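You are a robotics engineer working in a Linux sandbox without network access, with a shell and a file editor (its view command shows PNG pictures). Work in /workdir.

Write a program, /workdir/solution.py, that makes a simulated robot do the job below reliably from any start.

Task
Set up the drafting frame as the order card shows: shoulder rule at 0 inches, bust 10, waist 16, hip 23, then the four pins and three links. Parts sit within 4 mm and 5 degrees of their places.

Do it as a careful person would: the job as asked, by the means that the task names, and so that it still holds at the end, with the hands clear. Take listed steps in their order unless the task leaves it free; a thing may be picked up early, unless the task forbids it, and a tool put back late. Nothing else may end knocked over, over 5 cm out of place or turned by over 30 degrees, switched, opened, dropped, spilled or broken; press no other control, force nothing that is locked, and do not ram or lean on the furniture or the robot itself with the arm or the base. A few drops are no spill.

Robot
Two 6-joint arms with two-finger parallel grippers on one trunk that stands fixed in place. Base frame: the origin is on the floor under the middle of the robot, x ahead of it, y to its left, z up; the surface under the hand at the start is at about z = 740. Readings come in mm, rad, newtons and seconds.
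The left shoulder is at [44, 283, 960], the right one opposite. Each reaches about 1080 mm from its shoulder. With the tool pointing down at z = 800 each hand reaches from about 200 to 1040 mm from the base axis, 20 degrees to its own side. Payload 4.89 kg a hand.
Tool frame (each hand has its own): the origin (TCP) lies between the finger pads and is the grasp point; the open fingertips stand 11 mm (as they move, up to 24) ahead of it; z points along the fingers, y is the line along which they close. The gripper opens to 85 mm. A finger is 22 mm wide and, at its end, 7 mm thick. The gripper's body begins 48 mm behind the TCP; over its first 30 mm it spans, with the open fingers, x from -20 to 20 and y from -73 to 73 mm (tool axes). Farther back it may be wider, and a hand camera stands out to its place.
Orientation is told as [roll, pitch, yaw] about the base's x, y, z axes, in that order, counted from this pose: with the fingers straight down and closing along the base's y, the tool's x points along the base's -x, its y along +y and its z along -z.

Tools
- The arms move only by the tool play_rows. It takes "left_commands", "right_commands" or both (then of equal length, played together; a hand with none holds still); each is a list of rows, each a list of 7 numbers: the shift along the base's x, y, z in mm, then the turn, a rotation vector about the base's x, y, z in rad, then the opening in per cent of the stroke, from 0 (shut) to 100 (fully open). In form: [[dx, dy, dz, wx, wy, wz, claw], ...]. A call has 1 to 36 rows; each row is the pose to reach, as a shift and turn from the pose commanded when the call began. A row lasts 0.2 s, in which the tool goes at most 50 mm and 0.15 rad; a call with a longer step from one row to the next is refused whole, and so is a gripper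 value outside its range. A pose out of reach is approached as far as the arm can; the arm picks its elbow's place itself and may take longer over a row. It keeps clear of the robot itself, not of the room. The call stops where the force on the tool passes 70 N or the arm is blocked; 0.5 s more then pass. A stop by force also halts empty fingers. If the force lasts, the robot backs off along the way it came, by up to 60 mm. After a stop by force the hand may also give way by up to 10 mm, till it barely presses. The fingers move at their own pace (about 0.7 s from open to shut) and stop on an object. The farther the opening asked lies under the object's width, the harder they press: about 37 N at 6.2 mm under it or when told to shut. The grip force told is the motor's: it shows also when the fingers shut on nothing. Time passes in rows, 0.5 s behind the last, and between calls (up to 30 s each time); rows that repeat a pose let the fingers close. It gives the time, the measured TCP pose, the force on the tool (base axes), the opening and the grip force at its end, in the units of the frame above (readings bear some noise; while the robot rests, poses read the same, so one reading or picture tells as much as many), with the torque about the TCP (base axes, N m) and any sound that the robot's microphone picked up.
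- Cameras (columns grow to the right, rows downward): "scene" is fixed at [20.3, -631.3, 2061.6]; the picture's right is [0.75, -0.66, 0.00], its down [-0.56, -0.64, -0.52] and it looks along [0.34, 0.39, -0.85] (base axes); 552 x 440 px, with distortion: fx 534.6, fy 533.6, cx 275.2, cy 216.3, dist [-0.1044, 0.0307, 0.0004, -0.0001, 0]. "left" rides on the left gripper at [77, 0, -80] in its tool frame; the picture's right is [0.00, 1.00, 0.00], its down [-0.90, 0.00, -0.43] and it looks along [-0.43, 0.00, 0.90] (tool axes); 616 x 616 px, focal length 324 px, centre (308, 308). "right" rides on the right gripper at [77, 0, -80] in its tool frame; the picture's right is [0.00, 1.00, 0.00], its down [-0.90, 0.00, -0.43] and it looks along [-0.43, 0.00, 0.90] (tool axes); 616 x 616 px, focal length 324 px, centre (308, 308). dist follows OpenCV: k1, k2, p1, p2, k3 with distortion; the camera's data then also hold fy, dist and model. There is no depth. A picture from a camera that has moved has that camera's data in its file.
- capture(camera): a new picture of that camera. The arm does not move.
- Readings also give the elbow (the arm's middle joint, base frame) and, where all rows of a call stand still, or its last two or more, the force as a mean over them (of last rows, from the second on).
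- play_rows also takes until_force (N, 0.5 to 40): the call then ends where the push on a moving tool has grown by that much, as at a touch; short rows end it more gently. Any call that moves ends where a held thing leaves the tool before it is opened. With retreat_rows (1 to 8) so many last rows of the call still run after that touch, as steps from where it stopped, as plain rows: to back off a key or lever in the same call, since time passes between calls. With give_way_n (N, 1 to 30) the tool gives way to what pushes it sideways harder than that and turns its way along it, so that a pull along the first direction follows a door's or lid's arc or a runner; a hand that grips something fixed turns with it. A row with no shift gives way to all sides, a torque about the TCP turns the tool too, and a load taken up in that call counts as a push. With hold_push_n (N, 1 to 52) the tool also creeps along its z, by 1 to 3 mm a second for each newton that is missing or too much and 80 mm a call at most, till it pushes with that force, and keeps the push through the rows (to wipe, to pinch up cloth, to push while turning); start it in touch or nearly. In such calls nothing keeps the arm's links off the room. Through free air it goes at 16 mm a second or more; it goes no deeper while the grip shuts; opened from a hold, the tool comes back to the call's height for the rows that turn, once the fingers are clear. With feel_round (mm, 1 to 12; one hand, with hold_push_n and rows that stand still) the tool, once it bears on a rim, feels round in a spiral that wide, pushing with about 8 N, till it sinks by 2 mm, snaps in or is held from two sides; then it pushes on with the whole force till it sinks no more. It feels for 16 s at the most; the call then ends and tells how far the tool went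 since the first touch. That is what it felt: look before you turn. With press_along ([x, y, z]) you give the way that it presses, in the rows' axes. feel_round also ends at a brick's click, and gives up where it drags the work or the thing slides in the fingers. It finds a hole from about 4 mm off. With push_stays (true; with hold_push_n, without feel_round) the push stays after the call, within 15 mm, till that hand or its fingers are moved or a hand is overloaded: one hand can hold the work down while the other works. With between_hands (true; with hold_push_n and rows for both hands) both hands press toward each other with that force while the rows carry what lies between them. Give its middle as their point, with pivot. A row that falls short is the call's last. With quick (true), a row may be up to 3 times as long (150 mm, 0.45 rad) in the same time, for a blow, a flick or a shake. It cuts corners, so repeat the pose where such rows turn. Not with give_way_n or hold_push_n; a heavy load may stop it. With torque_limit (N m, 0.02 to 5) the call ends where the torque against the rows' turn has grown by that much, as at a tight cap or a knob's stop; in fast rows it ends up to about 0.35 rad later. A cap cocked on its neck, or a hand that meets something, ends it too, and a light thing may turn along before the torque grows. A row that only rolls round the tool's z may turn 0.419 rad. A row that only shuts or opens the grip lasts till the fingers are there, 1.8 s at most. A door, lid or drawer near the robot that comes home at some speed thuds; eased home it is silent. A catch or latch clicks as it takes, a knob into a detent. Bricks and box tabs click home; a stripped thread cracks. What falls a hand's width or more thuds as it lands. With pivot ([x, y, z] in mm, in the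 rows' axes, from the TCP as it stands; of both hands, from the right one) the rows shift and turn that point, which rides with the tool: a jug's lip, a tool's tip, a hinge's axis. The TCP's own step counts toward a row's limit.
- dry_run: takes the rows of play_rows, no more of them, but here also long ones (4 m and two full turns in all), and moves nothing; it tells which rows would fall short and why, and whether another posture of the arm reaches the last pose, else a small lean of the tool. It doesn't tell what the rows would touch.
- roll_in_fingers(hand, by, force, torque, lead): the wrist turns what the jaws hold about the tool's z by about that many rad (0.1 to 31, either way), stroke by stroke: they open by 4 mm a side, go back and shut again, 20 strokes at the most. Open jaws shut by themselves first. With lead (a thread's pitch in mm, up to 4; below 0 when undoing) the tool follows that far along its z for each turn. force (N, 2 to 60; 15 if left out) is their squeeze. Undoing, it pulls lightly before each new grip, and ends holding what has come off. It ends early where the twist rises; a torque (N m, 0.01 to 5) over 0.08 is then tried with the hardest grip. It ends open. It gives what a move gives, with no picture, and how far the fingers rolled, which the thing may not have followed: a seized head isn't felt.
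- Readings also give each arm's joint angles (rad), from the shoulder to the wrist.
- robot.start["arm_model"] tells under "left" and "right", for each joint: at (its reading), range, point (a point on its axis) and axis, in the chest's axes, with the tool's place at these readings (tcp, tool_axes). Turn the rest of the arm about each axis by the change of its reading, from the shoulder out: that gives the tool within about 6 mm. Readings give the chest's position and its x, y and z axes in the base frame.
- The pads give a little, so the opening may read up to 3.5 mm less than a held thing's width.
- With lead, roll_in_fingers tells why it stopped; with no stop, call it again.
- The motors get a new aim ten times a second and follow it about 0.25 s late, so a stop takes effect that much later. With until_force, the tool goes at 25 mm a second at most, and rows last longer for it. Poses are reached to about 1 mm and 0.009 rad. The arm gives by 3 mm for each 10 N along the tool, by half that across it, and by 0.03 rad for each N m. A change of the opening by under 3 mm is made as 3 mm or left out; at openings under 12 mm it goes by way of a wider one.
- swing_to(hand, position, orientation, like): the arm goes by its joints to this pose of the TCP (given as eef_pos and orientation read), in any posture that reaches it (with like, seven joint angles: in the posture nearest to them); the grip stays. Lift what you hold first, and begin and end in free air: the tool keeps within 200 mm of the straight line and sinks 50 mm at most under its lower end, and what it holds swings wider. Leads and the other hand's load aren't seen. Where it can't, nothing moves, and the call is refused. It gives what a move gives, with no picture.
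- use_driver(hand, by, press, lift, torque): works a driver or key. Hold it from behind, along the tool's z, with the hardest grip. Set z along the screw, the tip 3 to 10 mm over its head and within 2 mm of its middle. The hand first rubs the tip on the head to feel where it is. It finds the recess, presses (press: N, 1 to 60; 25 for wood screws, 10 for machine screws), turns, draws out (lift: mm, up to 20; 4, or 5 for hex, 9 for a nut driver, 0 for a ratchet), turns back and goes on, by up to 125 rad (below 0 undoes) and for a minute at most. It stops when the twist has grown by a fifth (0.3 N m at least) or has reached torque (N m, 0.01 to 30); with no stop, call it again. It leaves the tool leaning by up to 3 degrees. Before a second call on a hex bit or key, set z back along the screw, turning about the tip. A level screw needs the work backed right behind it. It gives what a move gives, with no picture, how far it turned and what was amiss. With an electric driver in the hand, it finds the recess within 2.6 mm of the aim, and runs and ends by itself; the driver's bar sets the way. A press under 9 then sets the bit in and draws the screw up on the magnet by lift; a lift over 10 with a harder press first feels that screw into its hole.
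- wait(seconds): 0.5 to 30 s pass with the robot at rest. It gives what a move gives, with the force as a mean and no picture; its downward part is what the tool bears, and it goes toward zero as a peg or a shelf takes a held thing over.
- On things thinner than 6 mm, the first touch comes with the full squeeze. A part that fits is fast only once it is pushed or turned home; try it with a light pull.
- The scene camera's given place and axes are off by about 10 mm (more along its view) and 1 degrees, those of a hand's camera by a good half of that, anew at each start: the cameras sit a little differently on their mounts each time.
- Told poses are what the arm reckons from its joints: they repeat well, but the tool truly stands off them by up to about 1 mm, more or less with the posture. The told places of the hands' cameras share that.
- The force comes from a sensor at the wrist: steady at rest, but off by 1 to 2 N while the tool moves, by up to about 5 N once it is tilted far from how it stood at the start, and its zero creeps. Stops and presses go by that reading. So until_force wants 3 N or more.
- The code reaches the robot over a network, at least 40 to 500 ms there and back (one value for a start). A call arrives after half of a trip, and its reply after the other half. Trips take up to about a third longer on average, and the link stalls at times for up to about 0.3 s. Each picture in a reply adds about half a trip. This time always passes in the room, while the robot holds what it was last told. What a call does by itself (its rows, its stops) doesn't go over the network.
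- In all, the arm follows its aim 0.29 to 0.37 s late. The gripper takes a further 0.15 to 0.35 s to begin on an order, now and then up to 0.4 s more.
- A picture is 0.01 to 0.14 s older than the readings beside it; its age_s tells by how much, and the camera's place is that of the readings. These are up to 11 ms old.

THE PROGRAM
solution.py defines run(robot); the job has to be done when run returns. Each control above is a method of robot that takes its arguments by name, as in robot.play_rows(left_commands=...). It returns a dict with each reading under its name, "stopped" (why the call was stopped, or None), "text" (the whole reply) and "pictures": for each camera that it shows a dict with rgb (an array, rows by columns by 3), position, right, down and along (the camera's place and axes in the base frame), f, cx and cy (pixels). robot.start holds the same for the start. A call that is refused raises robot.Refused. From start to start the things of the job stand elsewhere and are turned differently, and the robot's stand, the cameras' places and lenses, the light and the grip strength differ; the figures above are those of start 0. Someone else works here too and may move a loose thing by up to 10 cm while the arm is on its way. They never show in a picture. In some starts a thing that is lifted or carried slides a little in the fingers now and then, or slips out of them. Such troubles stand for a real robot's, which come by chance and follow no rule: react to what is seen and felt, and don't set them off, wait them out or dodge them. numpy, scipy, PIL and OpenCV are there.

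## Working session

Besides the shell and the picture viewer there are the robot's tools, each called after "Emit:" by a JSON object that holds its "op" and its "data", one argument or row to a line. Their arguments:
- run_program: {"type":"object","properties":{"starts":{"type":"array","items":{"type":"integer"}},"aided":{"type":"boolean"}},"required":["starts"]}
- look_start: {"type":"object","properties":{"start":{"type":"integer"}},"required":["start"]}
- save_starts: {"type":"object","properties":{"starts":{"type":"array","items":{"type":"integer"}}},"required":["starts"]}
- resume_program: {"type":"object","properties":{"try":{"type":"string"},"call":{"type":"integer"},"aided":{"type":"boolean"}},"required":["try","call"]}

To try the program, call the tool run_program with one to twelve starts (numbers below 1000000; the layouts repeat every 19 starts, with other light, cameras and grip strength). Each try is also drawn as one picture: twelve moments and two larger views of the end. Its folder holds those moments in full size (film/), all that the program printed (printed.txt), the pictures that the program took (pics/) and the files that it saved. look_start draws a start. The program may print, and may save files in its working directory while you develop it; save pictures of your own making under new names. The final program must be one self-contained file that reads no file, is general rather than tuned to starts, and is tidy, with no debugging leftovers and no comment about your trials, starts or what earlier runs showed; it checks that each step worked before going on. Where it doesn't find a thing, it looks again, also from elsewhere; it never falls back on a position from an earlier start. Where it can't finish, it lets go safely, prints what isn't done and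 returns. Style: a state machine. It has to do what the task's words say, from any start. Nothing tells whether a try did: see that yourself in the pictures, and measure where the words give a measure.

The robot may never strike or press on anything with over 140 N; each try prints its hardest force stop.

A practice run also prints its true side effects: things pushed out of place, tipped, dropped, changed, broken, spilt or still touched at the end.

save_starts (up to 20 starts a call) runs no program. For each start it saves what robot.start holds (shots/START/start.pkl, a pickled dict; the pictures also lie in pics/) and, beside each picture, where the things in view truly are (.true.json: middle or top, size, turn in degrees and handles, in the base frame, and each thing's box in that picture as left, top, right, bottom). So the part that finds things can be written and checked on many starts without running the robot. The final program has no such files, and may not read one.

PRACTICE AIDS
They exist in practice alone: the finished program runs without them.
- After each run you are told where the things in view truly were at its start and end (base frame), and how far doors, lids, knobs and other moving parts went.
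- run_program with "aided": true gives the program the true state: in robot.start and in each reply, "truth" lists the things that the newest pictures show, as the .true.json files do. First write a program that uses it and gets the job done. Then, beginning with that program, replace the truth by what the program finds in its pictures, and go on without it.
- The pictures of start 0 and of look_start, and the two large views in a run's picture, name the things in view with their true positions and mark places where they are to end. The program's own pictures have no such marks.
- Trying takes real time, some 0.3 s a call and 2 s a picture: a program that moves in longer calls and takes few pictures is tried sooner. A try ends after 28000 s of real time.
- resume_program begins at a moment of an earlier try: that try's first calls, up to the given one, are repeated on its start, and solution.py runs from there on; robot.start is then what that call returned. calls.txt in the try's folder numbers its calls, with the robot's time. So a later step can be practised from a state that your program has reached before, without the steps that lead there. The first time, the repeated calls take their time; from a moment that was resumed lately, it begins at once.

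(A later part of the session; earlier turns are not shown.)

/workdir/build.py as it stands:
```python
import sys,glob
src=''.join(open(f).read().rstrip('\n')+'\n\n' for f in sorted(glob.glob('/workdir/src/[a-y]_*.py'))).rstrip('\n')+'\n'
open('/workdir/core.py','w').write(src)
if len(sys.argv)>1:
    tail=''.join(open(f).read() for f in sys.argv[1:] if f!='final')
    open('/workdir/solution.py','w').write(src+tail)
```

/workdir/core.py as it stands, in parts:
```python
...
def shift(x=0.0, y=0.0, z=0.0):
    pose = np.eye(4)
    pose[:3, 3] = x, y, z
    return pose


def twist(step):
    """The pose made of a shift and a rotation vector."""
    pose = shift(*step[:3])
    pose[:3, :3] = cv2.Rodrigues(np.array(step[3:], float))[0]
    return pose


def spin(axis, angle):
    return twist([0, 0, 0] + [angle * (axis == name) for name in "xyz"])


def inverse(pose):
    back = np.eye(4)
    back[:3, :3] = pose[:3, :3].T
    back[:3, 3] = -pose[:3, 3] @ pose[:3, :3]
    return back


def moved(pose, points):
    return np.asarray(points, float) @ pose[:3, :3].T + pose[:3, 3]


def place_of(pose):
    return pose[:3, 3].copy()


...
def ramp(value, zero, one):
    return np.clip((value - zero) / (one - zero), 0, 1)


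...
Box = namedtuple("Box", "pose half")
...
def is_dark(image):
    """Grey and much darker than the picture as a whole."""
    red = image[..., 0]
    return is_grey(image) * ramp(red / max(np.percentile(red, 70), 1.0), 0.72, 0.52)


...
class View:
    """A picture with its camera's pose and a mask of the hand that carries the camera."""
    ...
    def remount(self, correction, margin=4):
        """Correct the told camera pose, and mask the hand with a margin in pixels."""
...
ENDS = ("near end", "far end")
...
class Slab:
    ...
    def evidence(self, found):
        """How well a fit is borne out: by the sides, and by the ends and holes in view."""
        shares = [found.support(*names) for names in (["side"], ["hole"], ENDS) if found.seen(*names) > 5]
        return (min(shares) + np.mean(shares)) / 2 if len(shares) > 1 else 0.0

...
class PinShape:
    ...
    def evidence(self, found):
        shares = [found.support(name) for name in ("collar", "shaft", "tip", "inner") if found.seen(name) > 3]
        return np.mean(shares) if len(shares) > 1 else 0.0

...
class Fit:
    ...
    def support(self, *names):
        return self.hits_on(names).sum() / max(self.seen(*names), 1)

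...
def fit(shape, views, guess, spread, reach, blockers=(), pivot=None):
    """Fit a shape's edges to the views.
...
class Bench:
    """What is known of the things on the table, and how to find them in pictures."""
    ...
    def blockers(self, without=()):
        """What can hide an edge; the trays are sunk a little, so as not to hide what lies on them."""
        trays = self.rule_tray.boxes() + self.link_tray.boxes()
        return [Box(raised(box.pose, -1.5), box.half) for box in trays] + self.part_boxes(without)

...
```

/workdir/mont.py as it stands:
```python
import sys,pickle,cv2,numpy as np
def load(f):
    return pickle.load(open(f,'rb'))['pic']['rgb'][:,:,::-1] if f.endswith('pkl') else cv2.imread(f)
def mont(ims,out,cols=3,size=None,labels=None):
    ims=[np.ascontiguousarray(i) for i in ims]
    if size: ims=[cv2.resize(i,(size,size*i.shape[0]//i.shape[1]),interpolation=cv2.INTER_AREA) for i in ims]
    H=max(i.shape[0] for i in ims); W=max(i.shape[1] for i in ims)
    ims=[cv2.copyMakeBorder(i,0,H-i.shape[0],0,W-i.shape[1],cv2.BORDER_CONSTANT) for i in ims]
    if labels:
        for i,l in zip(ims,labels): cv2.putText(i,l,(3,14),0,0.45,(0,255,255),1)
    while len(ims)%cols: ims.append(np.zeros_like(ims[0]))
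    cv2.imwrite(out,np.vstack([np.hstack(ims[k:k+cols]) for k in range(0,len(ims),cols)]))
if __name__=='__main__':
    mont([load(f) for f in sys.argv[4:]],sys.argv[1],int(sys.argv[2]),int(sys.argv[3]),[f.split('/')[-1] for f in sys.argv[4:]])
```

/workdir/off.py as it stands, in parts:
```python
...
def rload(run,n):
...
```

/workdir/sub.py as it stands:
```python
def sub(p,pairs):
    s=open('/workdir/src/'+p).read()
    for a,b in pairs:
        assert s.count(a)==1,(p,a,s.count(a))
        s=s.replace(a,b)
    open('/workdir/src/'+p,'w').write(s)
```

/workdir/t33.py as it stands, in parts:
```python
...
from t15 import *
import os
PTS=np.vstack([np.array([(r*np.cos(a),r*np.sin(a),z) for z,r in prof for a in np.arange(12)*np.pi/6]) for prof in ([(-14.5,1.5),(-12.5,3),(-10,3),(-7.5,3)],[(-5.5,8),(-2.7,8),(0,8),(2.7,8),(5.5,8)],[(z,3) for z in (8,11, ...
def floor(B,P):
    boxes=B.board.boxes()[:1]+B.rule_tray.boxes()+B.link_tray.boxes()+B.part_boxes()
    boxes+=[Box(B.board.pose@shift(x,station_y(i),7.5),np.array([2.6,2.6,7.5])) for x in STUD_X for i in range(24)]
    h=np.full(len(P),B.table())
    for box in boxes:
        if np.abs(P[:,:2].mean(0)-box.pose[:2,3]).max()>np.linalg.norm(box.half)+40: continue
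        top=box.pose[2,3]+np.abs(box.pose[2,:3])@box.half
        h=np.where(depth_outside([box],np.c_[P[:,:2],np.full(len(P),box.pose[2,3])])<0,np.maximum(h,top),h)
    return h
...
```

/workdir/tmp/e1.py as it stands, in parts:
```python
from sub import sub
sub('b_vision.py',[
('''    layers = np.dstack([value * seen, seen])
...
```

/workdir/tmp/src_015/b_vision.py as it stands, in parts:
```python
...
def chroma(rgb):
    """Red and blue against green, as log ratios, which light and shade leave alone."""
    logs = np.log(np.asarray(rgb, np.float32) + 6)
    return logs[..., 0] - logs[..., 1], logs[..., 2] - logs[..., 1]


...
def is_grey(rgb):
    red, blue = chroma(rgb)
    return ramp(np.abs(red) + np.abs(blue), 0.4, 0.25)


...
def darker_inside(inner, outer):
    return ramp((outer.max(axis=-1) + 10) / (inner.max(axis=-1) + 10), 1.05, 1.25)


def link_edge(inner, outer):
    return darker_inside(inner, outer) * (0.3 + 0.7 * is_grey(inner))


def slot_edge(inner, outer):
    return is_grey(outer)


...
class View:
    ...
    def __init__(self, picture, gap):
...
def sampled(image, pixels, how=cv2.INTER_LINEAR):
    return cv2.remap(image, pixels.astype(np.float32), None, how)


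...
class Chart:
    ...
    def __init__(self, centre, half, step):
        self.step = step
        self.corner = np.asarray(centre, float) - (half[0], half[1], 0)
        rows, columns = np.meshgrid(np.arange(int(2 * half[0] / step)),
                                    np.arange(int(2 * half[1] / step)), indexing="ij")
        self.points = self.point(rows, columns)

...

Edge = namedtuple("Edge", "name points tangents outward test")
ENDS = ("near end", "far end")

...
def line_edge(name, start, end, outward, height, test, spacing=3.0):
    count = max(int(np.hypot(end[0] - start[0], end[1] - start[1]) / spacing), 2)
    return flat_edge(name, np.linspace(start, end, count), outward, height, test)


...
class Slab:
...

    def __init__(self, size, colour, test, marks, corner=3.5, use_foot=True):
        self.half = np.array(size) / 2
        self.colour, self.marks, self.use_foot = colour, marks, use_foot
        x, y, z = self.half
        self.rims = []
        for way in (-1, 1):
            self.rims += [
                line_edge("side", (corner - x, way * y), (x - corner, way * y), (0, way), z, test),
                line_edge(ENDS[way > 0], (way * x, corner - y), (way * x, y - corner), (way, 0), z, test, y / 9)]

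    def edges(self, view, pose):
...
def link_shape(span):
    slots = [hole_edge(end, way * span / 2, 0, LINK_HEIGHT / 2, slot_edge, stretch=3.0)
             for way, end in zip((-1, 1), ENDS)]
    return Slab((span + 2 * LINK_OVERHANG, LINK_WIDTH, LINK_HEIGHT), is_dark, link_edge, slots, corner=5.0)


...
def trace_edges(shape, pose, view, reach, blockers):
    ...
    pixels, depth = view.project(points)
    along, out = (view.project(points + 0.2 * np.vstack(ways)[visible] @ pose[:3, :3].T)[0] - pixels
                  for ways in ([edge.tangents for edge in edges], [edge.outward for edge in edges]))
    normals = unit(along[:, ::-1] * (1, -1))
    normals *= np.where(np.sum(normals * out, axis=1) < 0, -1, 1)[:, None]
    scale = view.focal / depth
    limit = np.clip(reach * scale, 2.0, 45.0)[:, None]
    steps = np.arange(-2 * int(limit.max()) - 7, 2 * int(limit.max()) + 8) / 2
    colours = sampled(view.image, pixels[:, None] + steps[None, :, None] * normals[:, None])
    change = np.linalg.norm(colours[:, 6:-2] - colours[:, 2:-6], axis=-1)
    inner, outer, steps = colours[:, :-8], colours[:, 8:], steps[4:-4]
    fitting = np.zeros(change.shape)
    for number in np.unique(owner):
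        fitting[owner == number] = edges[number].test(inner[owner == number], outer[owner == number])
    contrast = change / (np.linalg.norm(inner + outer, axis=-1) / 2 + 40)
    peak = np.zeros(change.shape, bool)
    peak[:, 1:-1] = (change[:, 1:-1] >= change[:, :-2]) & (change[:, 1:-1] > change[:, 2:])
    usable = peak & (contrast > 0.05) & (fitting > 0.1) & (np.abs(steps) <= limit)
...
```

View /workdir/tmp/m1.png

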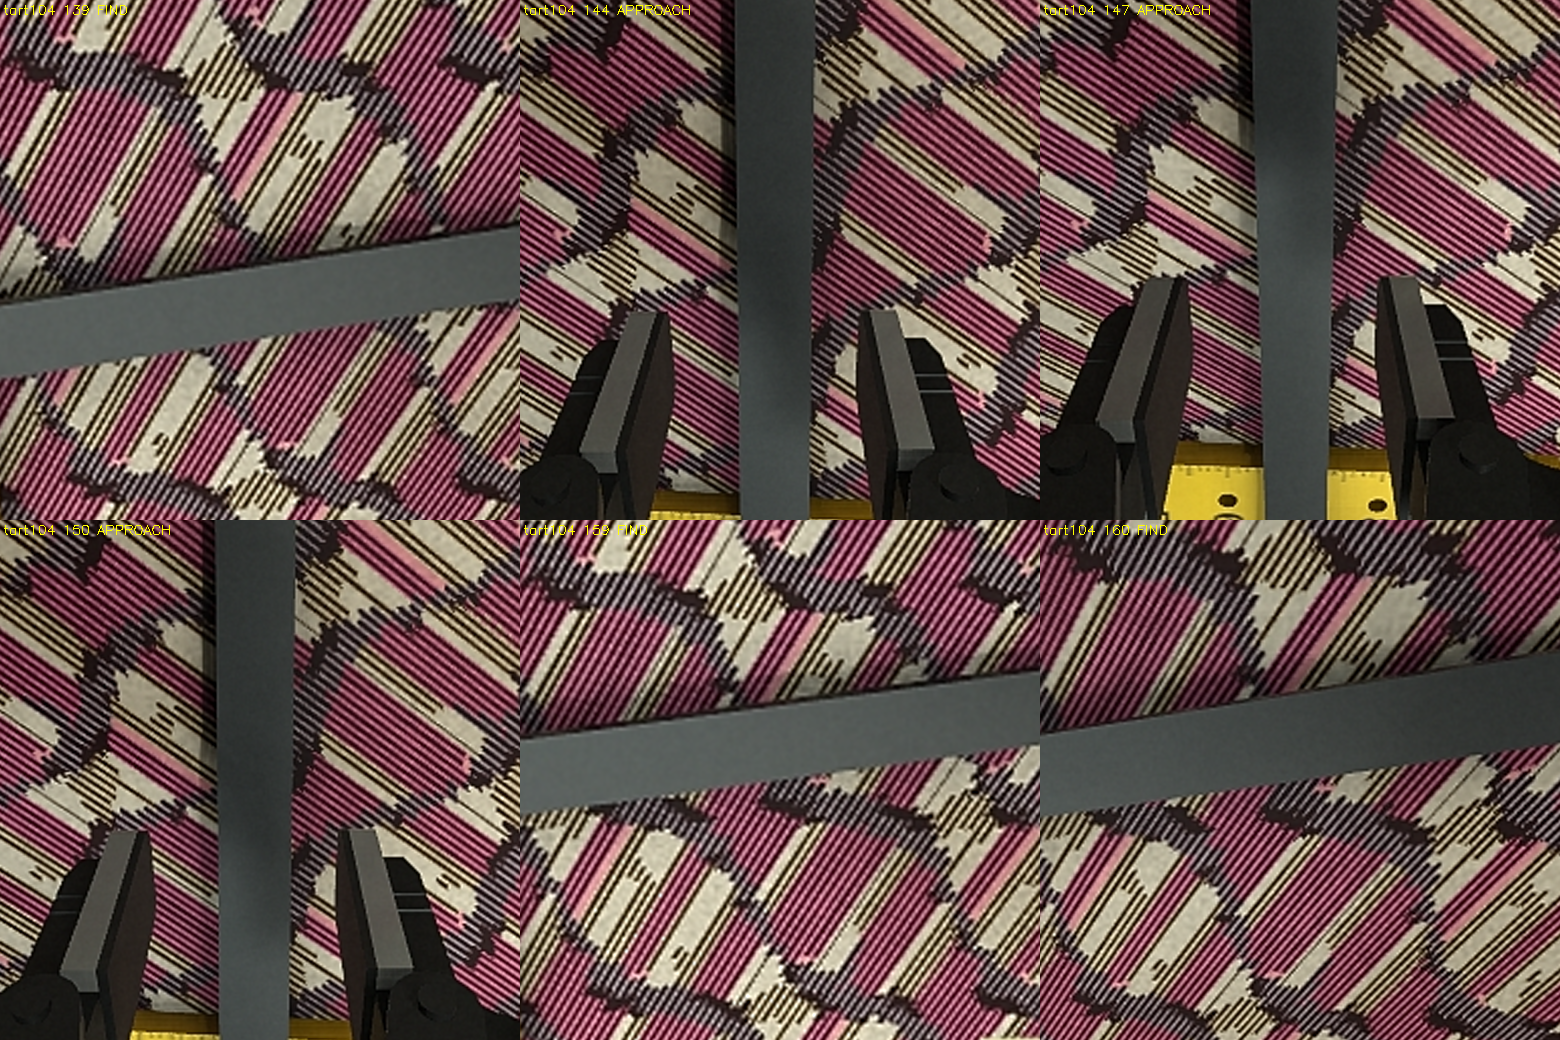

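View /workdir/tmp/m.png

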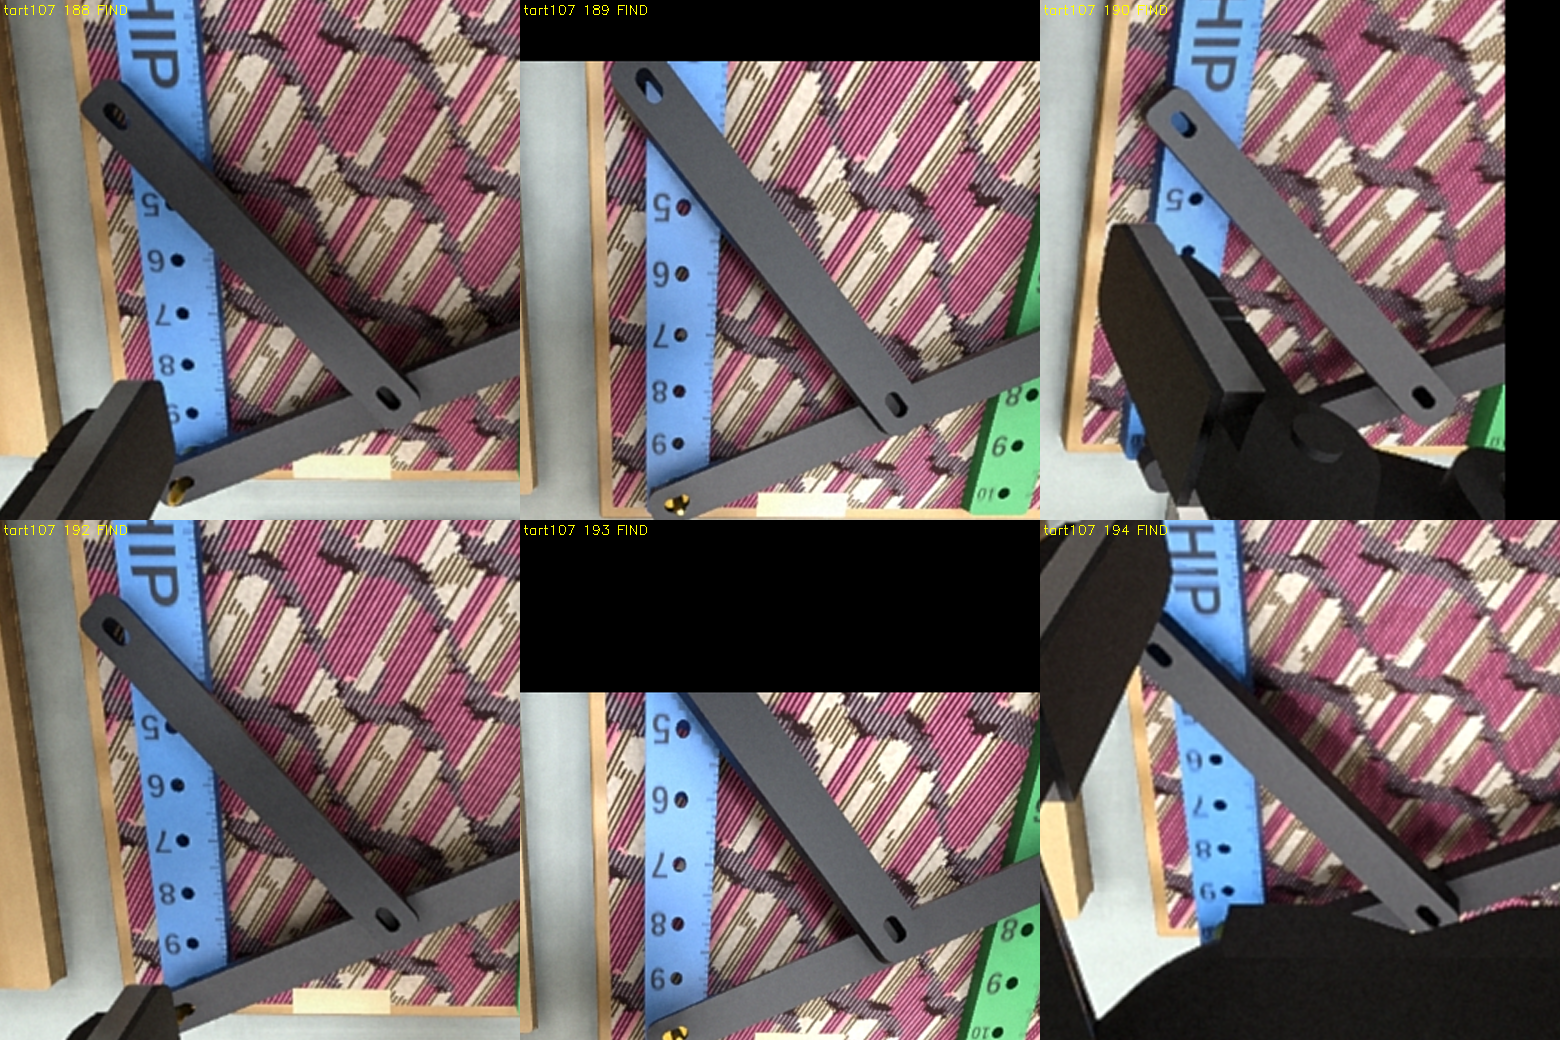

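```bash
cd /workdir && cat > t37.py <<'E'
# link edge benchmark. "make": collect cases; else evaluate
import sys,glob,re,os
from off import *
import core
if sys.argv[1]=='make':
    rng=np.random.default_rng(0); cases=[]
    for run in sorted(glob.glob('runs/009*')+glob.glob('runs/01[016]*')):
        mine=[]
        for f in sorted(glob.glob(run+'/v*.pkl'))[:260]:
            d=pickle.load(open(f,'rb'))
            if d['state'] not in('APPROACH','VERIFY','INSPECT','LOWER','ALIGN','FIND') or not (d['state']=='INSPECT' or 'link' in (d['step'] or '')): continue
            board=d['things'][0][1]
            for t in d['truth'] or []:
                m=re.match(r'(\w+) link$',t['name'])
                if not m or t['tilt']>0.6: continue
                if d['state']!='INSPECT' and t['name']!=d['step']: continue
                pose=shift(*t['centre'])@shift(z=.7)@spin('z',np.radians(t['yaw']))
                cam=inverse(d['told'])@pose
                if abs(cam[0,3])>cam[2,3]*.8 or abs(cam[1,3])>cam[2,3]*.8 or cam[2,3]>380: continue
                where='board' if abs(place_of(inverse(board)@pose)[1])<300 else 'tray'
                mine.append((where+' '+('hand' if d['held'] is not None else d['state']),run[5:],int(f[-7:-4]),m.group(1),pose))
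        for kind in set(c[0] for c in mine):
            own=[c for c in mine if c[0]==kind]; cases+=[own[i] for i in rng.permutation(len(own))[:2 if kind.startswith('board') else 1]]
    out=[]
    for c in cases:
        v=rload(c[1],c[2]); link=v.B.links[c[3]]; bl=v.B.blockers([link])
        out.append((c,dict(v.d['pic']),v.d['told'],v.d['corr'],v.d['gap'],[tuple(b) for b in bl]))
    pickle.dump(out,open('tmp/links.pkl','wb')); print(len(out))
else:
    B=Bench(); res={}; rng=np.random.default_rng(1); t0=time.time()
    for c,pic,told,corr,gap,bl in pickle.load(open('tmp/links.pkl','rb')):
        pic['rgb']=cv2.imdecode(pic['jpg'],1); v=View(pic,gap); v.told=told; v.remount(corr); bl=[Box(*b) for b in bl]
        s=B.links[c[3]].shape; P=c[4]
        F=fit(s,[v],P,(1.5,1.5,.5,.003,.002,.01),2.5,bl)
        G=fit(s,[v],F.pose@twist(rng.normal(0,(2.5,2.5,1,0,0,.012))),(5,5,3,.15,.03,.02),5,bl); e=inverse(F.pose)@G.pose
        H=fit(s,[v],F.pose@twist(rng.normal(0,(2.5,2.5,0,0,0,.012))),(5,5,.4,.003,.002,.02),5,bl); h=inverse(F.pose)@H.pose
        X=max((fit(s,[v],P@shift(0,y),(5,5,3,.15,.03,.02),5,bl) for y in(-32,32) ),key=s.evidence)
        T=max((fit(s,[v],F.pose@shift(w*s.half[0])@spin('y',w*9/(2*s.half[0]))@shift(-w*s.half[0]),(2,2,.1,.001,.001,.01),4,bl) for w in(-1,1)),key=s.evidence)
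        r=(s.evidence(F),F.support('side'),F.support(*ENDS),s.evidence(G),abs(np.degrees(e[2,1])),np.abs(moved(h,[(-s.half[0],0,0),(s.half[0],0,0)])-[(-s.half[0],0,0),(s.half[0],0,0)])[:,:2].max(),s.evidence(X) if c[0].startswith('board') else 0,s.evidence(F)-s.evidence(T))
        res.setdefault(c[0],[]).append(r)
        if os.environ.get('V') and r[0]<float(os.environ['V']): print(c[:4],np.round(r,2))
    print('%-15s  n   ev(p10,50)  side       ends       evfree     roll(50,90) err(50,90)  false(90,max) tiltmargin(10,50)'%'')
    for k in sorted(res):
        r=np.array(res[k]); q=lambda i,a,b:'%5.2f %4.2f'%tuple(np.percentile(r[:,i],[a,b]))
        print('%-15s %3d'%(k,len(r)),q(0,10,50),q(1,10,50),q(2,10,50),q(3,10,50),q(4,50,90),q(5,50,90),q(6,90,100),q(7,10,50))
    print(time.time()-t0)
E
python3 build.py; python3 t37.py make; python3 t37.py run
```

```text
262
                 n   ev(p10,50)  side       ends       evfree     roll(50,90) err(50,90)  false(90,max) tiltmargin(10,50)
board APPROACH   22  0.68 0.78  0.60 0.73  0.87 0.91  0.27 0.77  1.30 9.57  0.02 3.45  0.32 0.36  0.00 0.04
board FIND       12  0.61 0.72  0.48 0.67  0.85 0.96  0.62 0.73  0.80 3.22  0.10 6.13  0.31 0.37  0.02 0.11
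board INSPECT    58  0.58 0.69  0.54 0.64  0.65 0.93  0.49 0.71  1.27 3.84  0.08 5.88  0.24 0.29 -0.05 0.01
board VERIFY     62  0.57 0.70  0.52 0.66  0.71 0.82  0.43 0.66  2.55 9.73  0.02 5.83  0.29 0.33 -0.02 0.04
board hand       62  0.62 0.79  0.56 0.76  0.77 0.90  0.44 0.80  3.51 10.13  0.05 6.40  0.38 0.49 -0.02 0.07
tray APPROACH    31  0.93 0.99  0.98 0.99  0.91 1.00  0.67 0.99  1.27 3.66  0.01 1.52  0.00 0.00  0.00 0.14
tray FIND        14  0.94 0.97  0.98 1.00  0.95 0.96  0.96 0.97  1.86 3.83  0.05 2.36  0.00 0.00 -0.03 0.00
tray INSPECT      1  0.97 0.97  1.00 1.00  0.96 0.96  0.97 0.97  1.45 1.45  0.10 0.10  0.00 0.00  0.00 0.00
24.409170389175415
```

```bash
cd /workdir && python3 - <<'E'
from sub import sub
sub('b_vision.py',[('''Edge = namedtuple("Edge", "name points tangents outward test")
''','''# A picture is smeared along an edge by so many mm each way, which blots out the cloth's pattern.
Edge = namedtuple("Edge", "name points tangents outward test smear", defaults=[0.0])
'''),
('''    def __init__(self, size, colour, test, marks, corner=3.5, use_foot=True):''','''    def __init__(self, size, colour, test, marks, corner=3.5, use_foot=True, smear=0.0):'''),
('''            self.rims += [
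                line_edge("side", (corner - x, way * y), (x - corner, way * y), (0, way), z, test),
                line_edge(ENDS[way > 0], (way * x, corner - y), (way * x, y - corner), (way, 0), z, test, y / 9)]
''','''            side = line_edge("side", (corner - x, way * y), (x - corner, way * y), (0, way), z, test)
            end = line_edge(ENDS[way > 0], (way * x, corner - y), (way * x, y - corner), (way, 0), z, test, y / 9)
            self.rims += [side._replace(smear=smear), end._replace(smear=smear / 3)]
'''),
('''is_dark, link_edge, slots, corner=5.0)''','''is_dark, link_edge, slots,
                corner=5.0, smear=SMEAR)'''),
('''    colours = sampled(view.image, pixels[:, None] + steps[None, :, None] * normals[:, None])
''','''    across = pixels[:, None] + steps[None, :, None] * normals[:, None]
    smears = 5 * along * np.array([edge.smear for edge in edges])[owner, None]
    colours = np.mean([sampled(view.image, across + share * smears[:, None])
                       for share in (np.linspace(-1, 1, 9) if smears.any() else [0])], axis=0)
'''),
('''def link_edge(inner, outer):
    return darker_inside(inner, outer) * (0.3 + 0.7 * is_grey(inner))
''','''import os
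SMEAR=float(os.environ.get('SM',4)); LE=int(os.environ.get('LE',0))
def link_edge(inner, outer):
    if LE==0: return darker_inside(inner, outer) * (0.3 + 0.7 * is_grey(inner))
    if LE==1: return np.maximum(darker_inside(inner, outer), 1 - is_grey(outer)) * (0.3 + 0.7 * is_grey(inner))
    if LE==2: return np.maximum(darker_inside(inner, outer), 1 - is_grey(outer)) * (0.05 + 0.95 * is_grey(inner))
    tint=lambda c: np.hypot(*chroma(c))
    if LE==3: return np.maximum(darker_inside(inner, outer), ramp(tint(outer)-tint(inner),0.05,0.2)) * (0.15 + 0.85 * ramp(tint(inner),0.3,0.15))
    if LE==4: return np.maximum(darker_inside(inner, outer), ramp(tint(outer)-tint(inner),0.05,0.2)) * (0.15 + 0.85 * ramp(tint(inner),0.3,0.15))*(0.15+.85*ramp(inner.max(-1),150,115))
''')])
E
python3 build.py; (SM=4 LE=0 python3 t37.py run > tmp/a.txt; SM=4 LE=1 python3 t37.py run >> tmp/a.txt;  SM=8 LE=3 python3 t37.py run >> tmp/a.txt) & (SM=4 LE=2 python3 t37.py run > tmp/b.txt; SM=4 LE=3 python3 t37.py run >> tmp/b.txt; SM=4 LE=4 python3 t37.py run >> tmp/b.txt); wait; cat tmp/a.txt tmp/b.txt | grep -v "tray INS\|tray FIND\|board FIND"
```

```text
                 n   ev(p10,50)  side       ends       evfree     roll(50,90) err(50,90)  false(90,max) tiltmargin(10,50)
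board APPROACH   22  0.74 0.84  0.68 0.82  0.87 0.96  0.39 0.80  0.91 3.60  0.01 0.10  0.28 0.30  0.01 0.05
board INSPECT    58  0.60 0.74  0.60 0.69  0.66 0.94  0.44 0.74  1.36 5.81  0.08 6.36  0.22 0.29 -0.01 0.03
board VERIFY     62  0.59 0.75  0.54 0.72  0.66 0.80  0.45 0.71  2.13 9.44  0.02 5.10  0.25 0.28 -0.02 0.05
board hand       62  0.62 0.83  0.60 0.81  0.77 0.95  0.33 0.81  4.53 11.46  0.04 6.99  0.31 0.43 -0.00 0.09
tray APPROACH    31  0.93 1.00  1.00 1.00  0.91 1.00  0.72 1.00  1.36 3.67  0.01 1.69  0.00 0.00  0.00 0.16
31.9024441242218
                 n   ev(p10,50)  side       ends       evfree     roll(50,90) err(50,90)  false(90,max) tiltmargin(10,50)
board APPROACH   22  0.90 0.95  0.89 0.97  0.91 0.96  0.34 0.91  1.24 3.45  0.02 3.08  0.48 0.51  0.00 0.05
board INSPECT    58  0.67 0.85  0.67 0.83  0.76 0.96  0.58 0.86  1.49 6.29  0.11 5.18  0.38 0.43 -0.01 0.03
board VERIFY     62  0.78 0.87  0.83 0.90  0.76 0.87  0.61 0.85  1.89 5.28  0.01 5.90  0.40 0.47 -0.00 0.09
board hand       62  0.83 0.94  0.85 0.95  0.84 0.97  0.55 0.93  2.34 10.61  0.03 5.86  0.46 0.56  0.00 0.10
tray APPROACH    31  0.93 1.00  1.00 1.00  0.91 1.00  0.75 1.00  1.48 6.65  0.01 2.09  0.00 0.00  0.00 0.16
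31.958216905593872
                 n   ev(p10,50)  side       ends       evfree     roll(50,90) err(50,90)  false(90,max) tiltmargin(10,50)
board APPROACH   22  0.93 0.97  0.95 0.99  0.92 0.97  0.50 0.95  1.31 5.46  0.01 2.41  0.30 0.39  0.00 0.05
board INSPECT    58  0.70 0.89  0.71 0.88  0.73 1.00  0.58 0.88  1.58 11.57  0.14 5.48  0.27 0.35 -0.00 0.10
board VERIFY     62  0.83 0.92  0.88 0.97  0.82 0.92  0.77 0.93  1.91 5.01  0.02 2.07  0.29 0.34  0.00 0.10
board hand       62  0.89 0.97  0.91 0.98  0.87 1.00  0.58 0.96  2.07 9.19  0.04 5.09  0.38 0.47  0.00 0.11
tray APPROACH    31  0.93 1.00  1.00 1.00  0.91 1.00  0.72 1.00  1.17 3.86  0.01 7.10  0.00 0.00  0.00 0.16
32.02221465110779
                 n   ev(p10,50)  side       ends       evfree     roll(50,90) err(50,90)  false(90,max) tiltmargin(10,50)
board APPROACH   22  0.90 0.93  0.89 0.96  0.91 0.96  0.53 0.92  1.12 2.86  0.01 0.05  0.26 0.29  0.00 0.03
board INSPECT    58  0.66 0.80  0.62 0.76  0.74 0.94  0.55 0.81  1.41 6.76  0.12 5.09  0.24 0.35 -0.01 0.04
board VERIFY     62  0.78 0.86  0.82 0.90  0.76 0.86  0.67 0.85  1.89 5.08  0.02 4.65  0.26 0.32  0.00 0.10
board hand       62  0.83 0.94  0.83 0.95  0.83 0.96  0.56 0.92  1.57 8.22  0.04 5.90  0.31 0.42  0.00 0.10
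tray APPROACH    31  0.93 0.99  0.99 1.00  0.91 1.00  0.72 0.98  1.29 3.28  0.01 0.75  0.00 0.00  0.00 0.16
31.13441014289856
                 n   ev(p10,50)  side       ends       evfree     roll(50,90) err(50,90)  false(90,max) tiltmargin(10,50)
board APPROACH   22  0.91 0.96  0.94 0.98  0.91 0.96  0.40 0.93  1.25 3.80  0.01 0.10  0.28 0.33  0.00 0.04
board INSPECT    58  0.65 0.86  0.61 0.85  0.80 0.95  0.59 0.86  1.70 13.07  0.32 5.50  0.27 0.37  0.00 0.09
board VERIFY     62  0.82 0.94  0.87 0.95  0.82 0.94  0.73 0.94  1.98 4.80  0.01 2.39  0.26 0.29 -0.00 0.10
board hand       62  0.86 0.97  0.88 0.98  0.87 1.00  0.65 0.96  1.70 7.75  0.03 4.38  0.32 0.37  0.00 0.11
tray APPROACH    31  0.93 1.00  1.00 1.00  0.91 1.00  0.72 1.00  1.28 3.13  0.01 2.09  0.00 0.00  0.00 0.16
32.11706900596619
                 n   ev(p10,50)  side       ends       evfree     roll(50,90) err(50,90)  false(90,max) tiltmargin(10,50)
board APPROACH   22  0.91 0.96  0.94 0.98  0.91 0.96  0.40 0.94  1.22 3.56  0.01 0.10  0.26 0.29  0.00 0.04
board INSPECT    58  0.65 0.86  0.61 0.85  0.80 0.95  0.60 0.85  1.80 13.07  0.32 5.42  0.25 0.31  0.00 0.09
board VERIFY     62  0.83 0.94  0.87 0.95  0.82 0.94  0.80 0.95  1.85 4.79  0.01 2.99  0.24 0.34 -0.00 0.11
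board hand       62  0.86 0.97  0.88 0.98  0.87 1.00  0.58 0.96  1.77 7.73  0.04 4.07  0.31 0.36  0.00 0.11
tray APPROACH    31  0.93 1.00  1.00 1.00  0.91 1.00  0.72 1.00  1.36 4.04  0.01 2.09  0.00 0.00  0.00 0.16
34.29577422142029
```

```bash
cd /workdir && python3 - <<'E'
from sub import sub
s=open('src/b_vision.py').read()
a=s.index('import os\nSMEAR'); b=s.index('def slot_edge')
s=s[:a]+'''def link_edge(inner, outer):
    """A link is darker than the wood and the table, and greyer than the cloth."""
    tint, outer_tint = np.hypot(*chroma(inner)), np.hypot(*chroma(outer))
    unlike = np.maximum(darker_inside(inner, outer), ramp(outer_tint - tint, 0.05, 0.2))
    return unlike * (0.15 + 0.85 * ramp(tint, 0.3, 0.15))


'''+s[b:]
s=s.replace('smear=SMEAR','smear=4.0')
open('src/b_vision.py','w').write(s)
E
python3 build.py; V=0.7 python3 t37.py run | head -20; cat t34.py t21.py
```

```text
('board INSPECT', '009_start4', 93, 'medium') [0.   0.97 0.   0.   0.06 4.17 0.24 0.  ]
('board INSPECT', '009_start7', 108, 'medium') [ 0.64  0.56  0.88  0.84 13.24  2.36  0.16  0.  ]
('board FIND', '010_start13', 137, 'long') [0.68 0.57 1.   0.79 3.83 0.28 0.18 0.02]
('board INSPECT', '010_start17', 160, 'short') [0.59 0.51 0.83 0.65 3.65 0.52 0.19 0.06]
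('board INSPECT', '011_start28', 101, 'short') [0.57 0.51 0.77 0.56 1.89 0.43 0.21 0.07]
('board INSPECT', '011_start48', 138, 'medium') [0.69 0.62 0.89 0.79 0.67 0.17 0.22 0.02]
('board INSPECT', '011_start50', 116, 'medium') [ 0.69  0.65  0.8   0.85  3.14  0.98  0.29 -0.2 ]
('board INSPECT', '011_start50', 116, 'short') [0.68 0.74 0.66 0.72 1.05 3.38 0.26 0.08]
('board INSPECT', '016_start100', 118, 'medium') [ 0.65  0.59  0.82  0.81 13.    2.55  0.22  0.06]
('board INSPECT', '016_start100', 118, 'short') [0.53 0.45 0.78 0.62 0.74 2.   0.18 0.06]
('tray APPROACH', '016_start104', 132, 'long') [ 0.67  0.99  0.57  0.82  0.6   0.06  0.   -0.05]
('board FIND', '016_start104', 230, 'medium') [ 0.6   0.59  0.64  0.86  0.17  0.17  0.22 -0.03]
('board FIND', '016_start104', 231, 'medium') [ 0.56  0.49  0.78  0.92  0.04  2.51  0.23 -0.09]
('tray FIND', '016_start104', 131, 'long') [ 0.44  0.99  0.26  0.97  2.25  4.74  0.   -0.08]
('board INSPECT', '016_start105', 124, 'medium') [ 0.53  0.49  0.64  0.71 13.77  0.98  0.17 -0.13]
                 n   ev(p10,50)  side       ends       evfree     roll(50,90) err(50,90)  false(90,max) tiltmargin(10,50)
board APPROACH   22  0.91 0.96  0.94 0.98  0.91 0.96  0.40 0.93  1.25 3.80  0.01 0.10  0.28 0.33  0.00 0.04
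board FIND       12  0.61 0.88  0.57 0.86  0.79 0.96  0.75 0.88  1.63 25.69  0.09 3.06  0.30 0.32 -0.02 0.09
board INSPECT    58  0.65 0.86  0.61 0.85  0.80 0.95  0.59 0.86  1.70 13.07  0.32 5.50  0.27 0.37  0.00 0.09
board VERIFY     62  0.82 0.94  0.87 0.95  0.82 0.94  0.73 0.94  1.98 4.80  0.01 2.39  0.26 0.29 -0.00 0.10
from off import *
import sys,core
def fs(F): return ' '.join('%s:%d/%.2f' % (n, F.seen(n), F.support(n)) for n in np.unique(F.names))
run,n=sys.argv[1].split(':'); n=int(n)
vs=[rload(run,k) for k in (n,n+1)]
B=vs[0].B; part=next(p for p in B.slabs() if p.name.startswith(sys.argv[2])); part.pose=None
T=[t for t in vs[1].d['truth'] if part.name in t['name']][0]; print(T)
_f=core.fit
def f(sh,v,g,*a,**k):
    F=_f(sh,v,g,*a,**k); print(pp(g),'->',pp(F.pose),fs(F),F.merit(),'%.2f'%sh.evidence(F)); return F
core.fit=f
t=time.time(); p=B.find_slab(part,vs,np.array(T['centre'])); print(None if p is None else pp(p),time.time()-t)
# slab finding benchmark over saved FIND pairs
from off import *
import sys,re
def terr(v,part,pose):
    T=[t for t in v.d['truth'] or [] if part.name in t['name']]
    return None if not T else np.linalg.norm(place_of(pose)-T[0]['centre'])
for run in sorted(sum((glob.glob('runs/'+a+'*') for a in sys.argv[1:]),[])):
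    txt=open(run+'/printed.txt').read(); out=[]; seen=set()
    for m in re.finditer(r'FIND ([a-z ]+) t=\d+\n(?:.*play.*\n)*   \[view (\d+) \w+\]\n   \[view (\d+) \w+\]\n    update',txt):
        vs=[rload(run,int(n)) for n in m.groups()[1:]]; B=vs[0].B
        if vs[0].d['truth'] is None: continue
        a,b=[v.on_level(v.centre+(0,-87),B.table()+15) for v in vs]; centre=(a+b)/2
        key=(m.group(1),tuple(np.round(centre[:2]/40)))
        if key in seen: continue
        seen.add(key)
        for p in B.slabs():
            if not p.placed: p.pose=None
        t=time.time(); B.update_slabs(vs,centre); s=''
        for p in B.slabs():
            if p.placed: continue
            T=[t for v in vs for t in v.d['truth'] if p.name in t['name']]
            near=T and np.linalg.norm(np.array(T[0]['centre'][:2])-centre[:2])<150
            if p.pose is not None:
                e=np.linalg.norm(place_of(p.pose)-T[0]['centre']) if T else 99
                s+=p.name[:2]+('%.0f'%e if e<3.5 else '!!%.0f'%e)+','
            elif near: s+=p.name[:2]+'MISS,'
        out.append('%s[%s]'%(m.group(2),s))
    print(run[5:],' '.join(out),flush=True)
```

```bash
cd /workdir && cat > t38.py <<'E'
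from off import *
import sys
ims=[]
def is_link(image):
    light = np.log(image[..., 1] + 10)
    rough = np.sqrt(cv2.blur(np.square(light - cv2.blur(light, (5, 5))), (5, 5)))
    red = image[..., 0]
    return is_grey(image) * ramp(rough, 0.06, 0.03) * ramp(red / max(np.percentile(red, 90), 1.0), 0.72, 0.56)
def is_link2(image):
    red = image[..., 0]
    return ramp(np.hypot(*chroma(image)), 0.3, 0.15) * ramp(red / max(np.percentile(red, 90), 1.0), 0.72, 0.56)
for a in sys.argv[1:]:
    run,n=a.split(':'); v=rload(run,int(n))
    for im in (v.rgb[:,:,::-1],is_dark(v.image),is_link2(v.image),is_link(v.image)):
        im=im if im.ndim==3 else np.dstack([im*255]*3)
        ims.append(cv2.resize(np.ascontiguousarray(im).astype(np.uint8),(390,390),interpolation=cv2.INTER_AREA))
mont(ims,'tmp/m.png',4)
E
python3 t38.py 016_start107:190 016_start107:189 016_start104:139 016_start104:131
```

```text
(no output)
```

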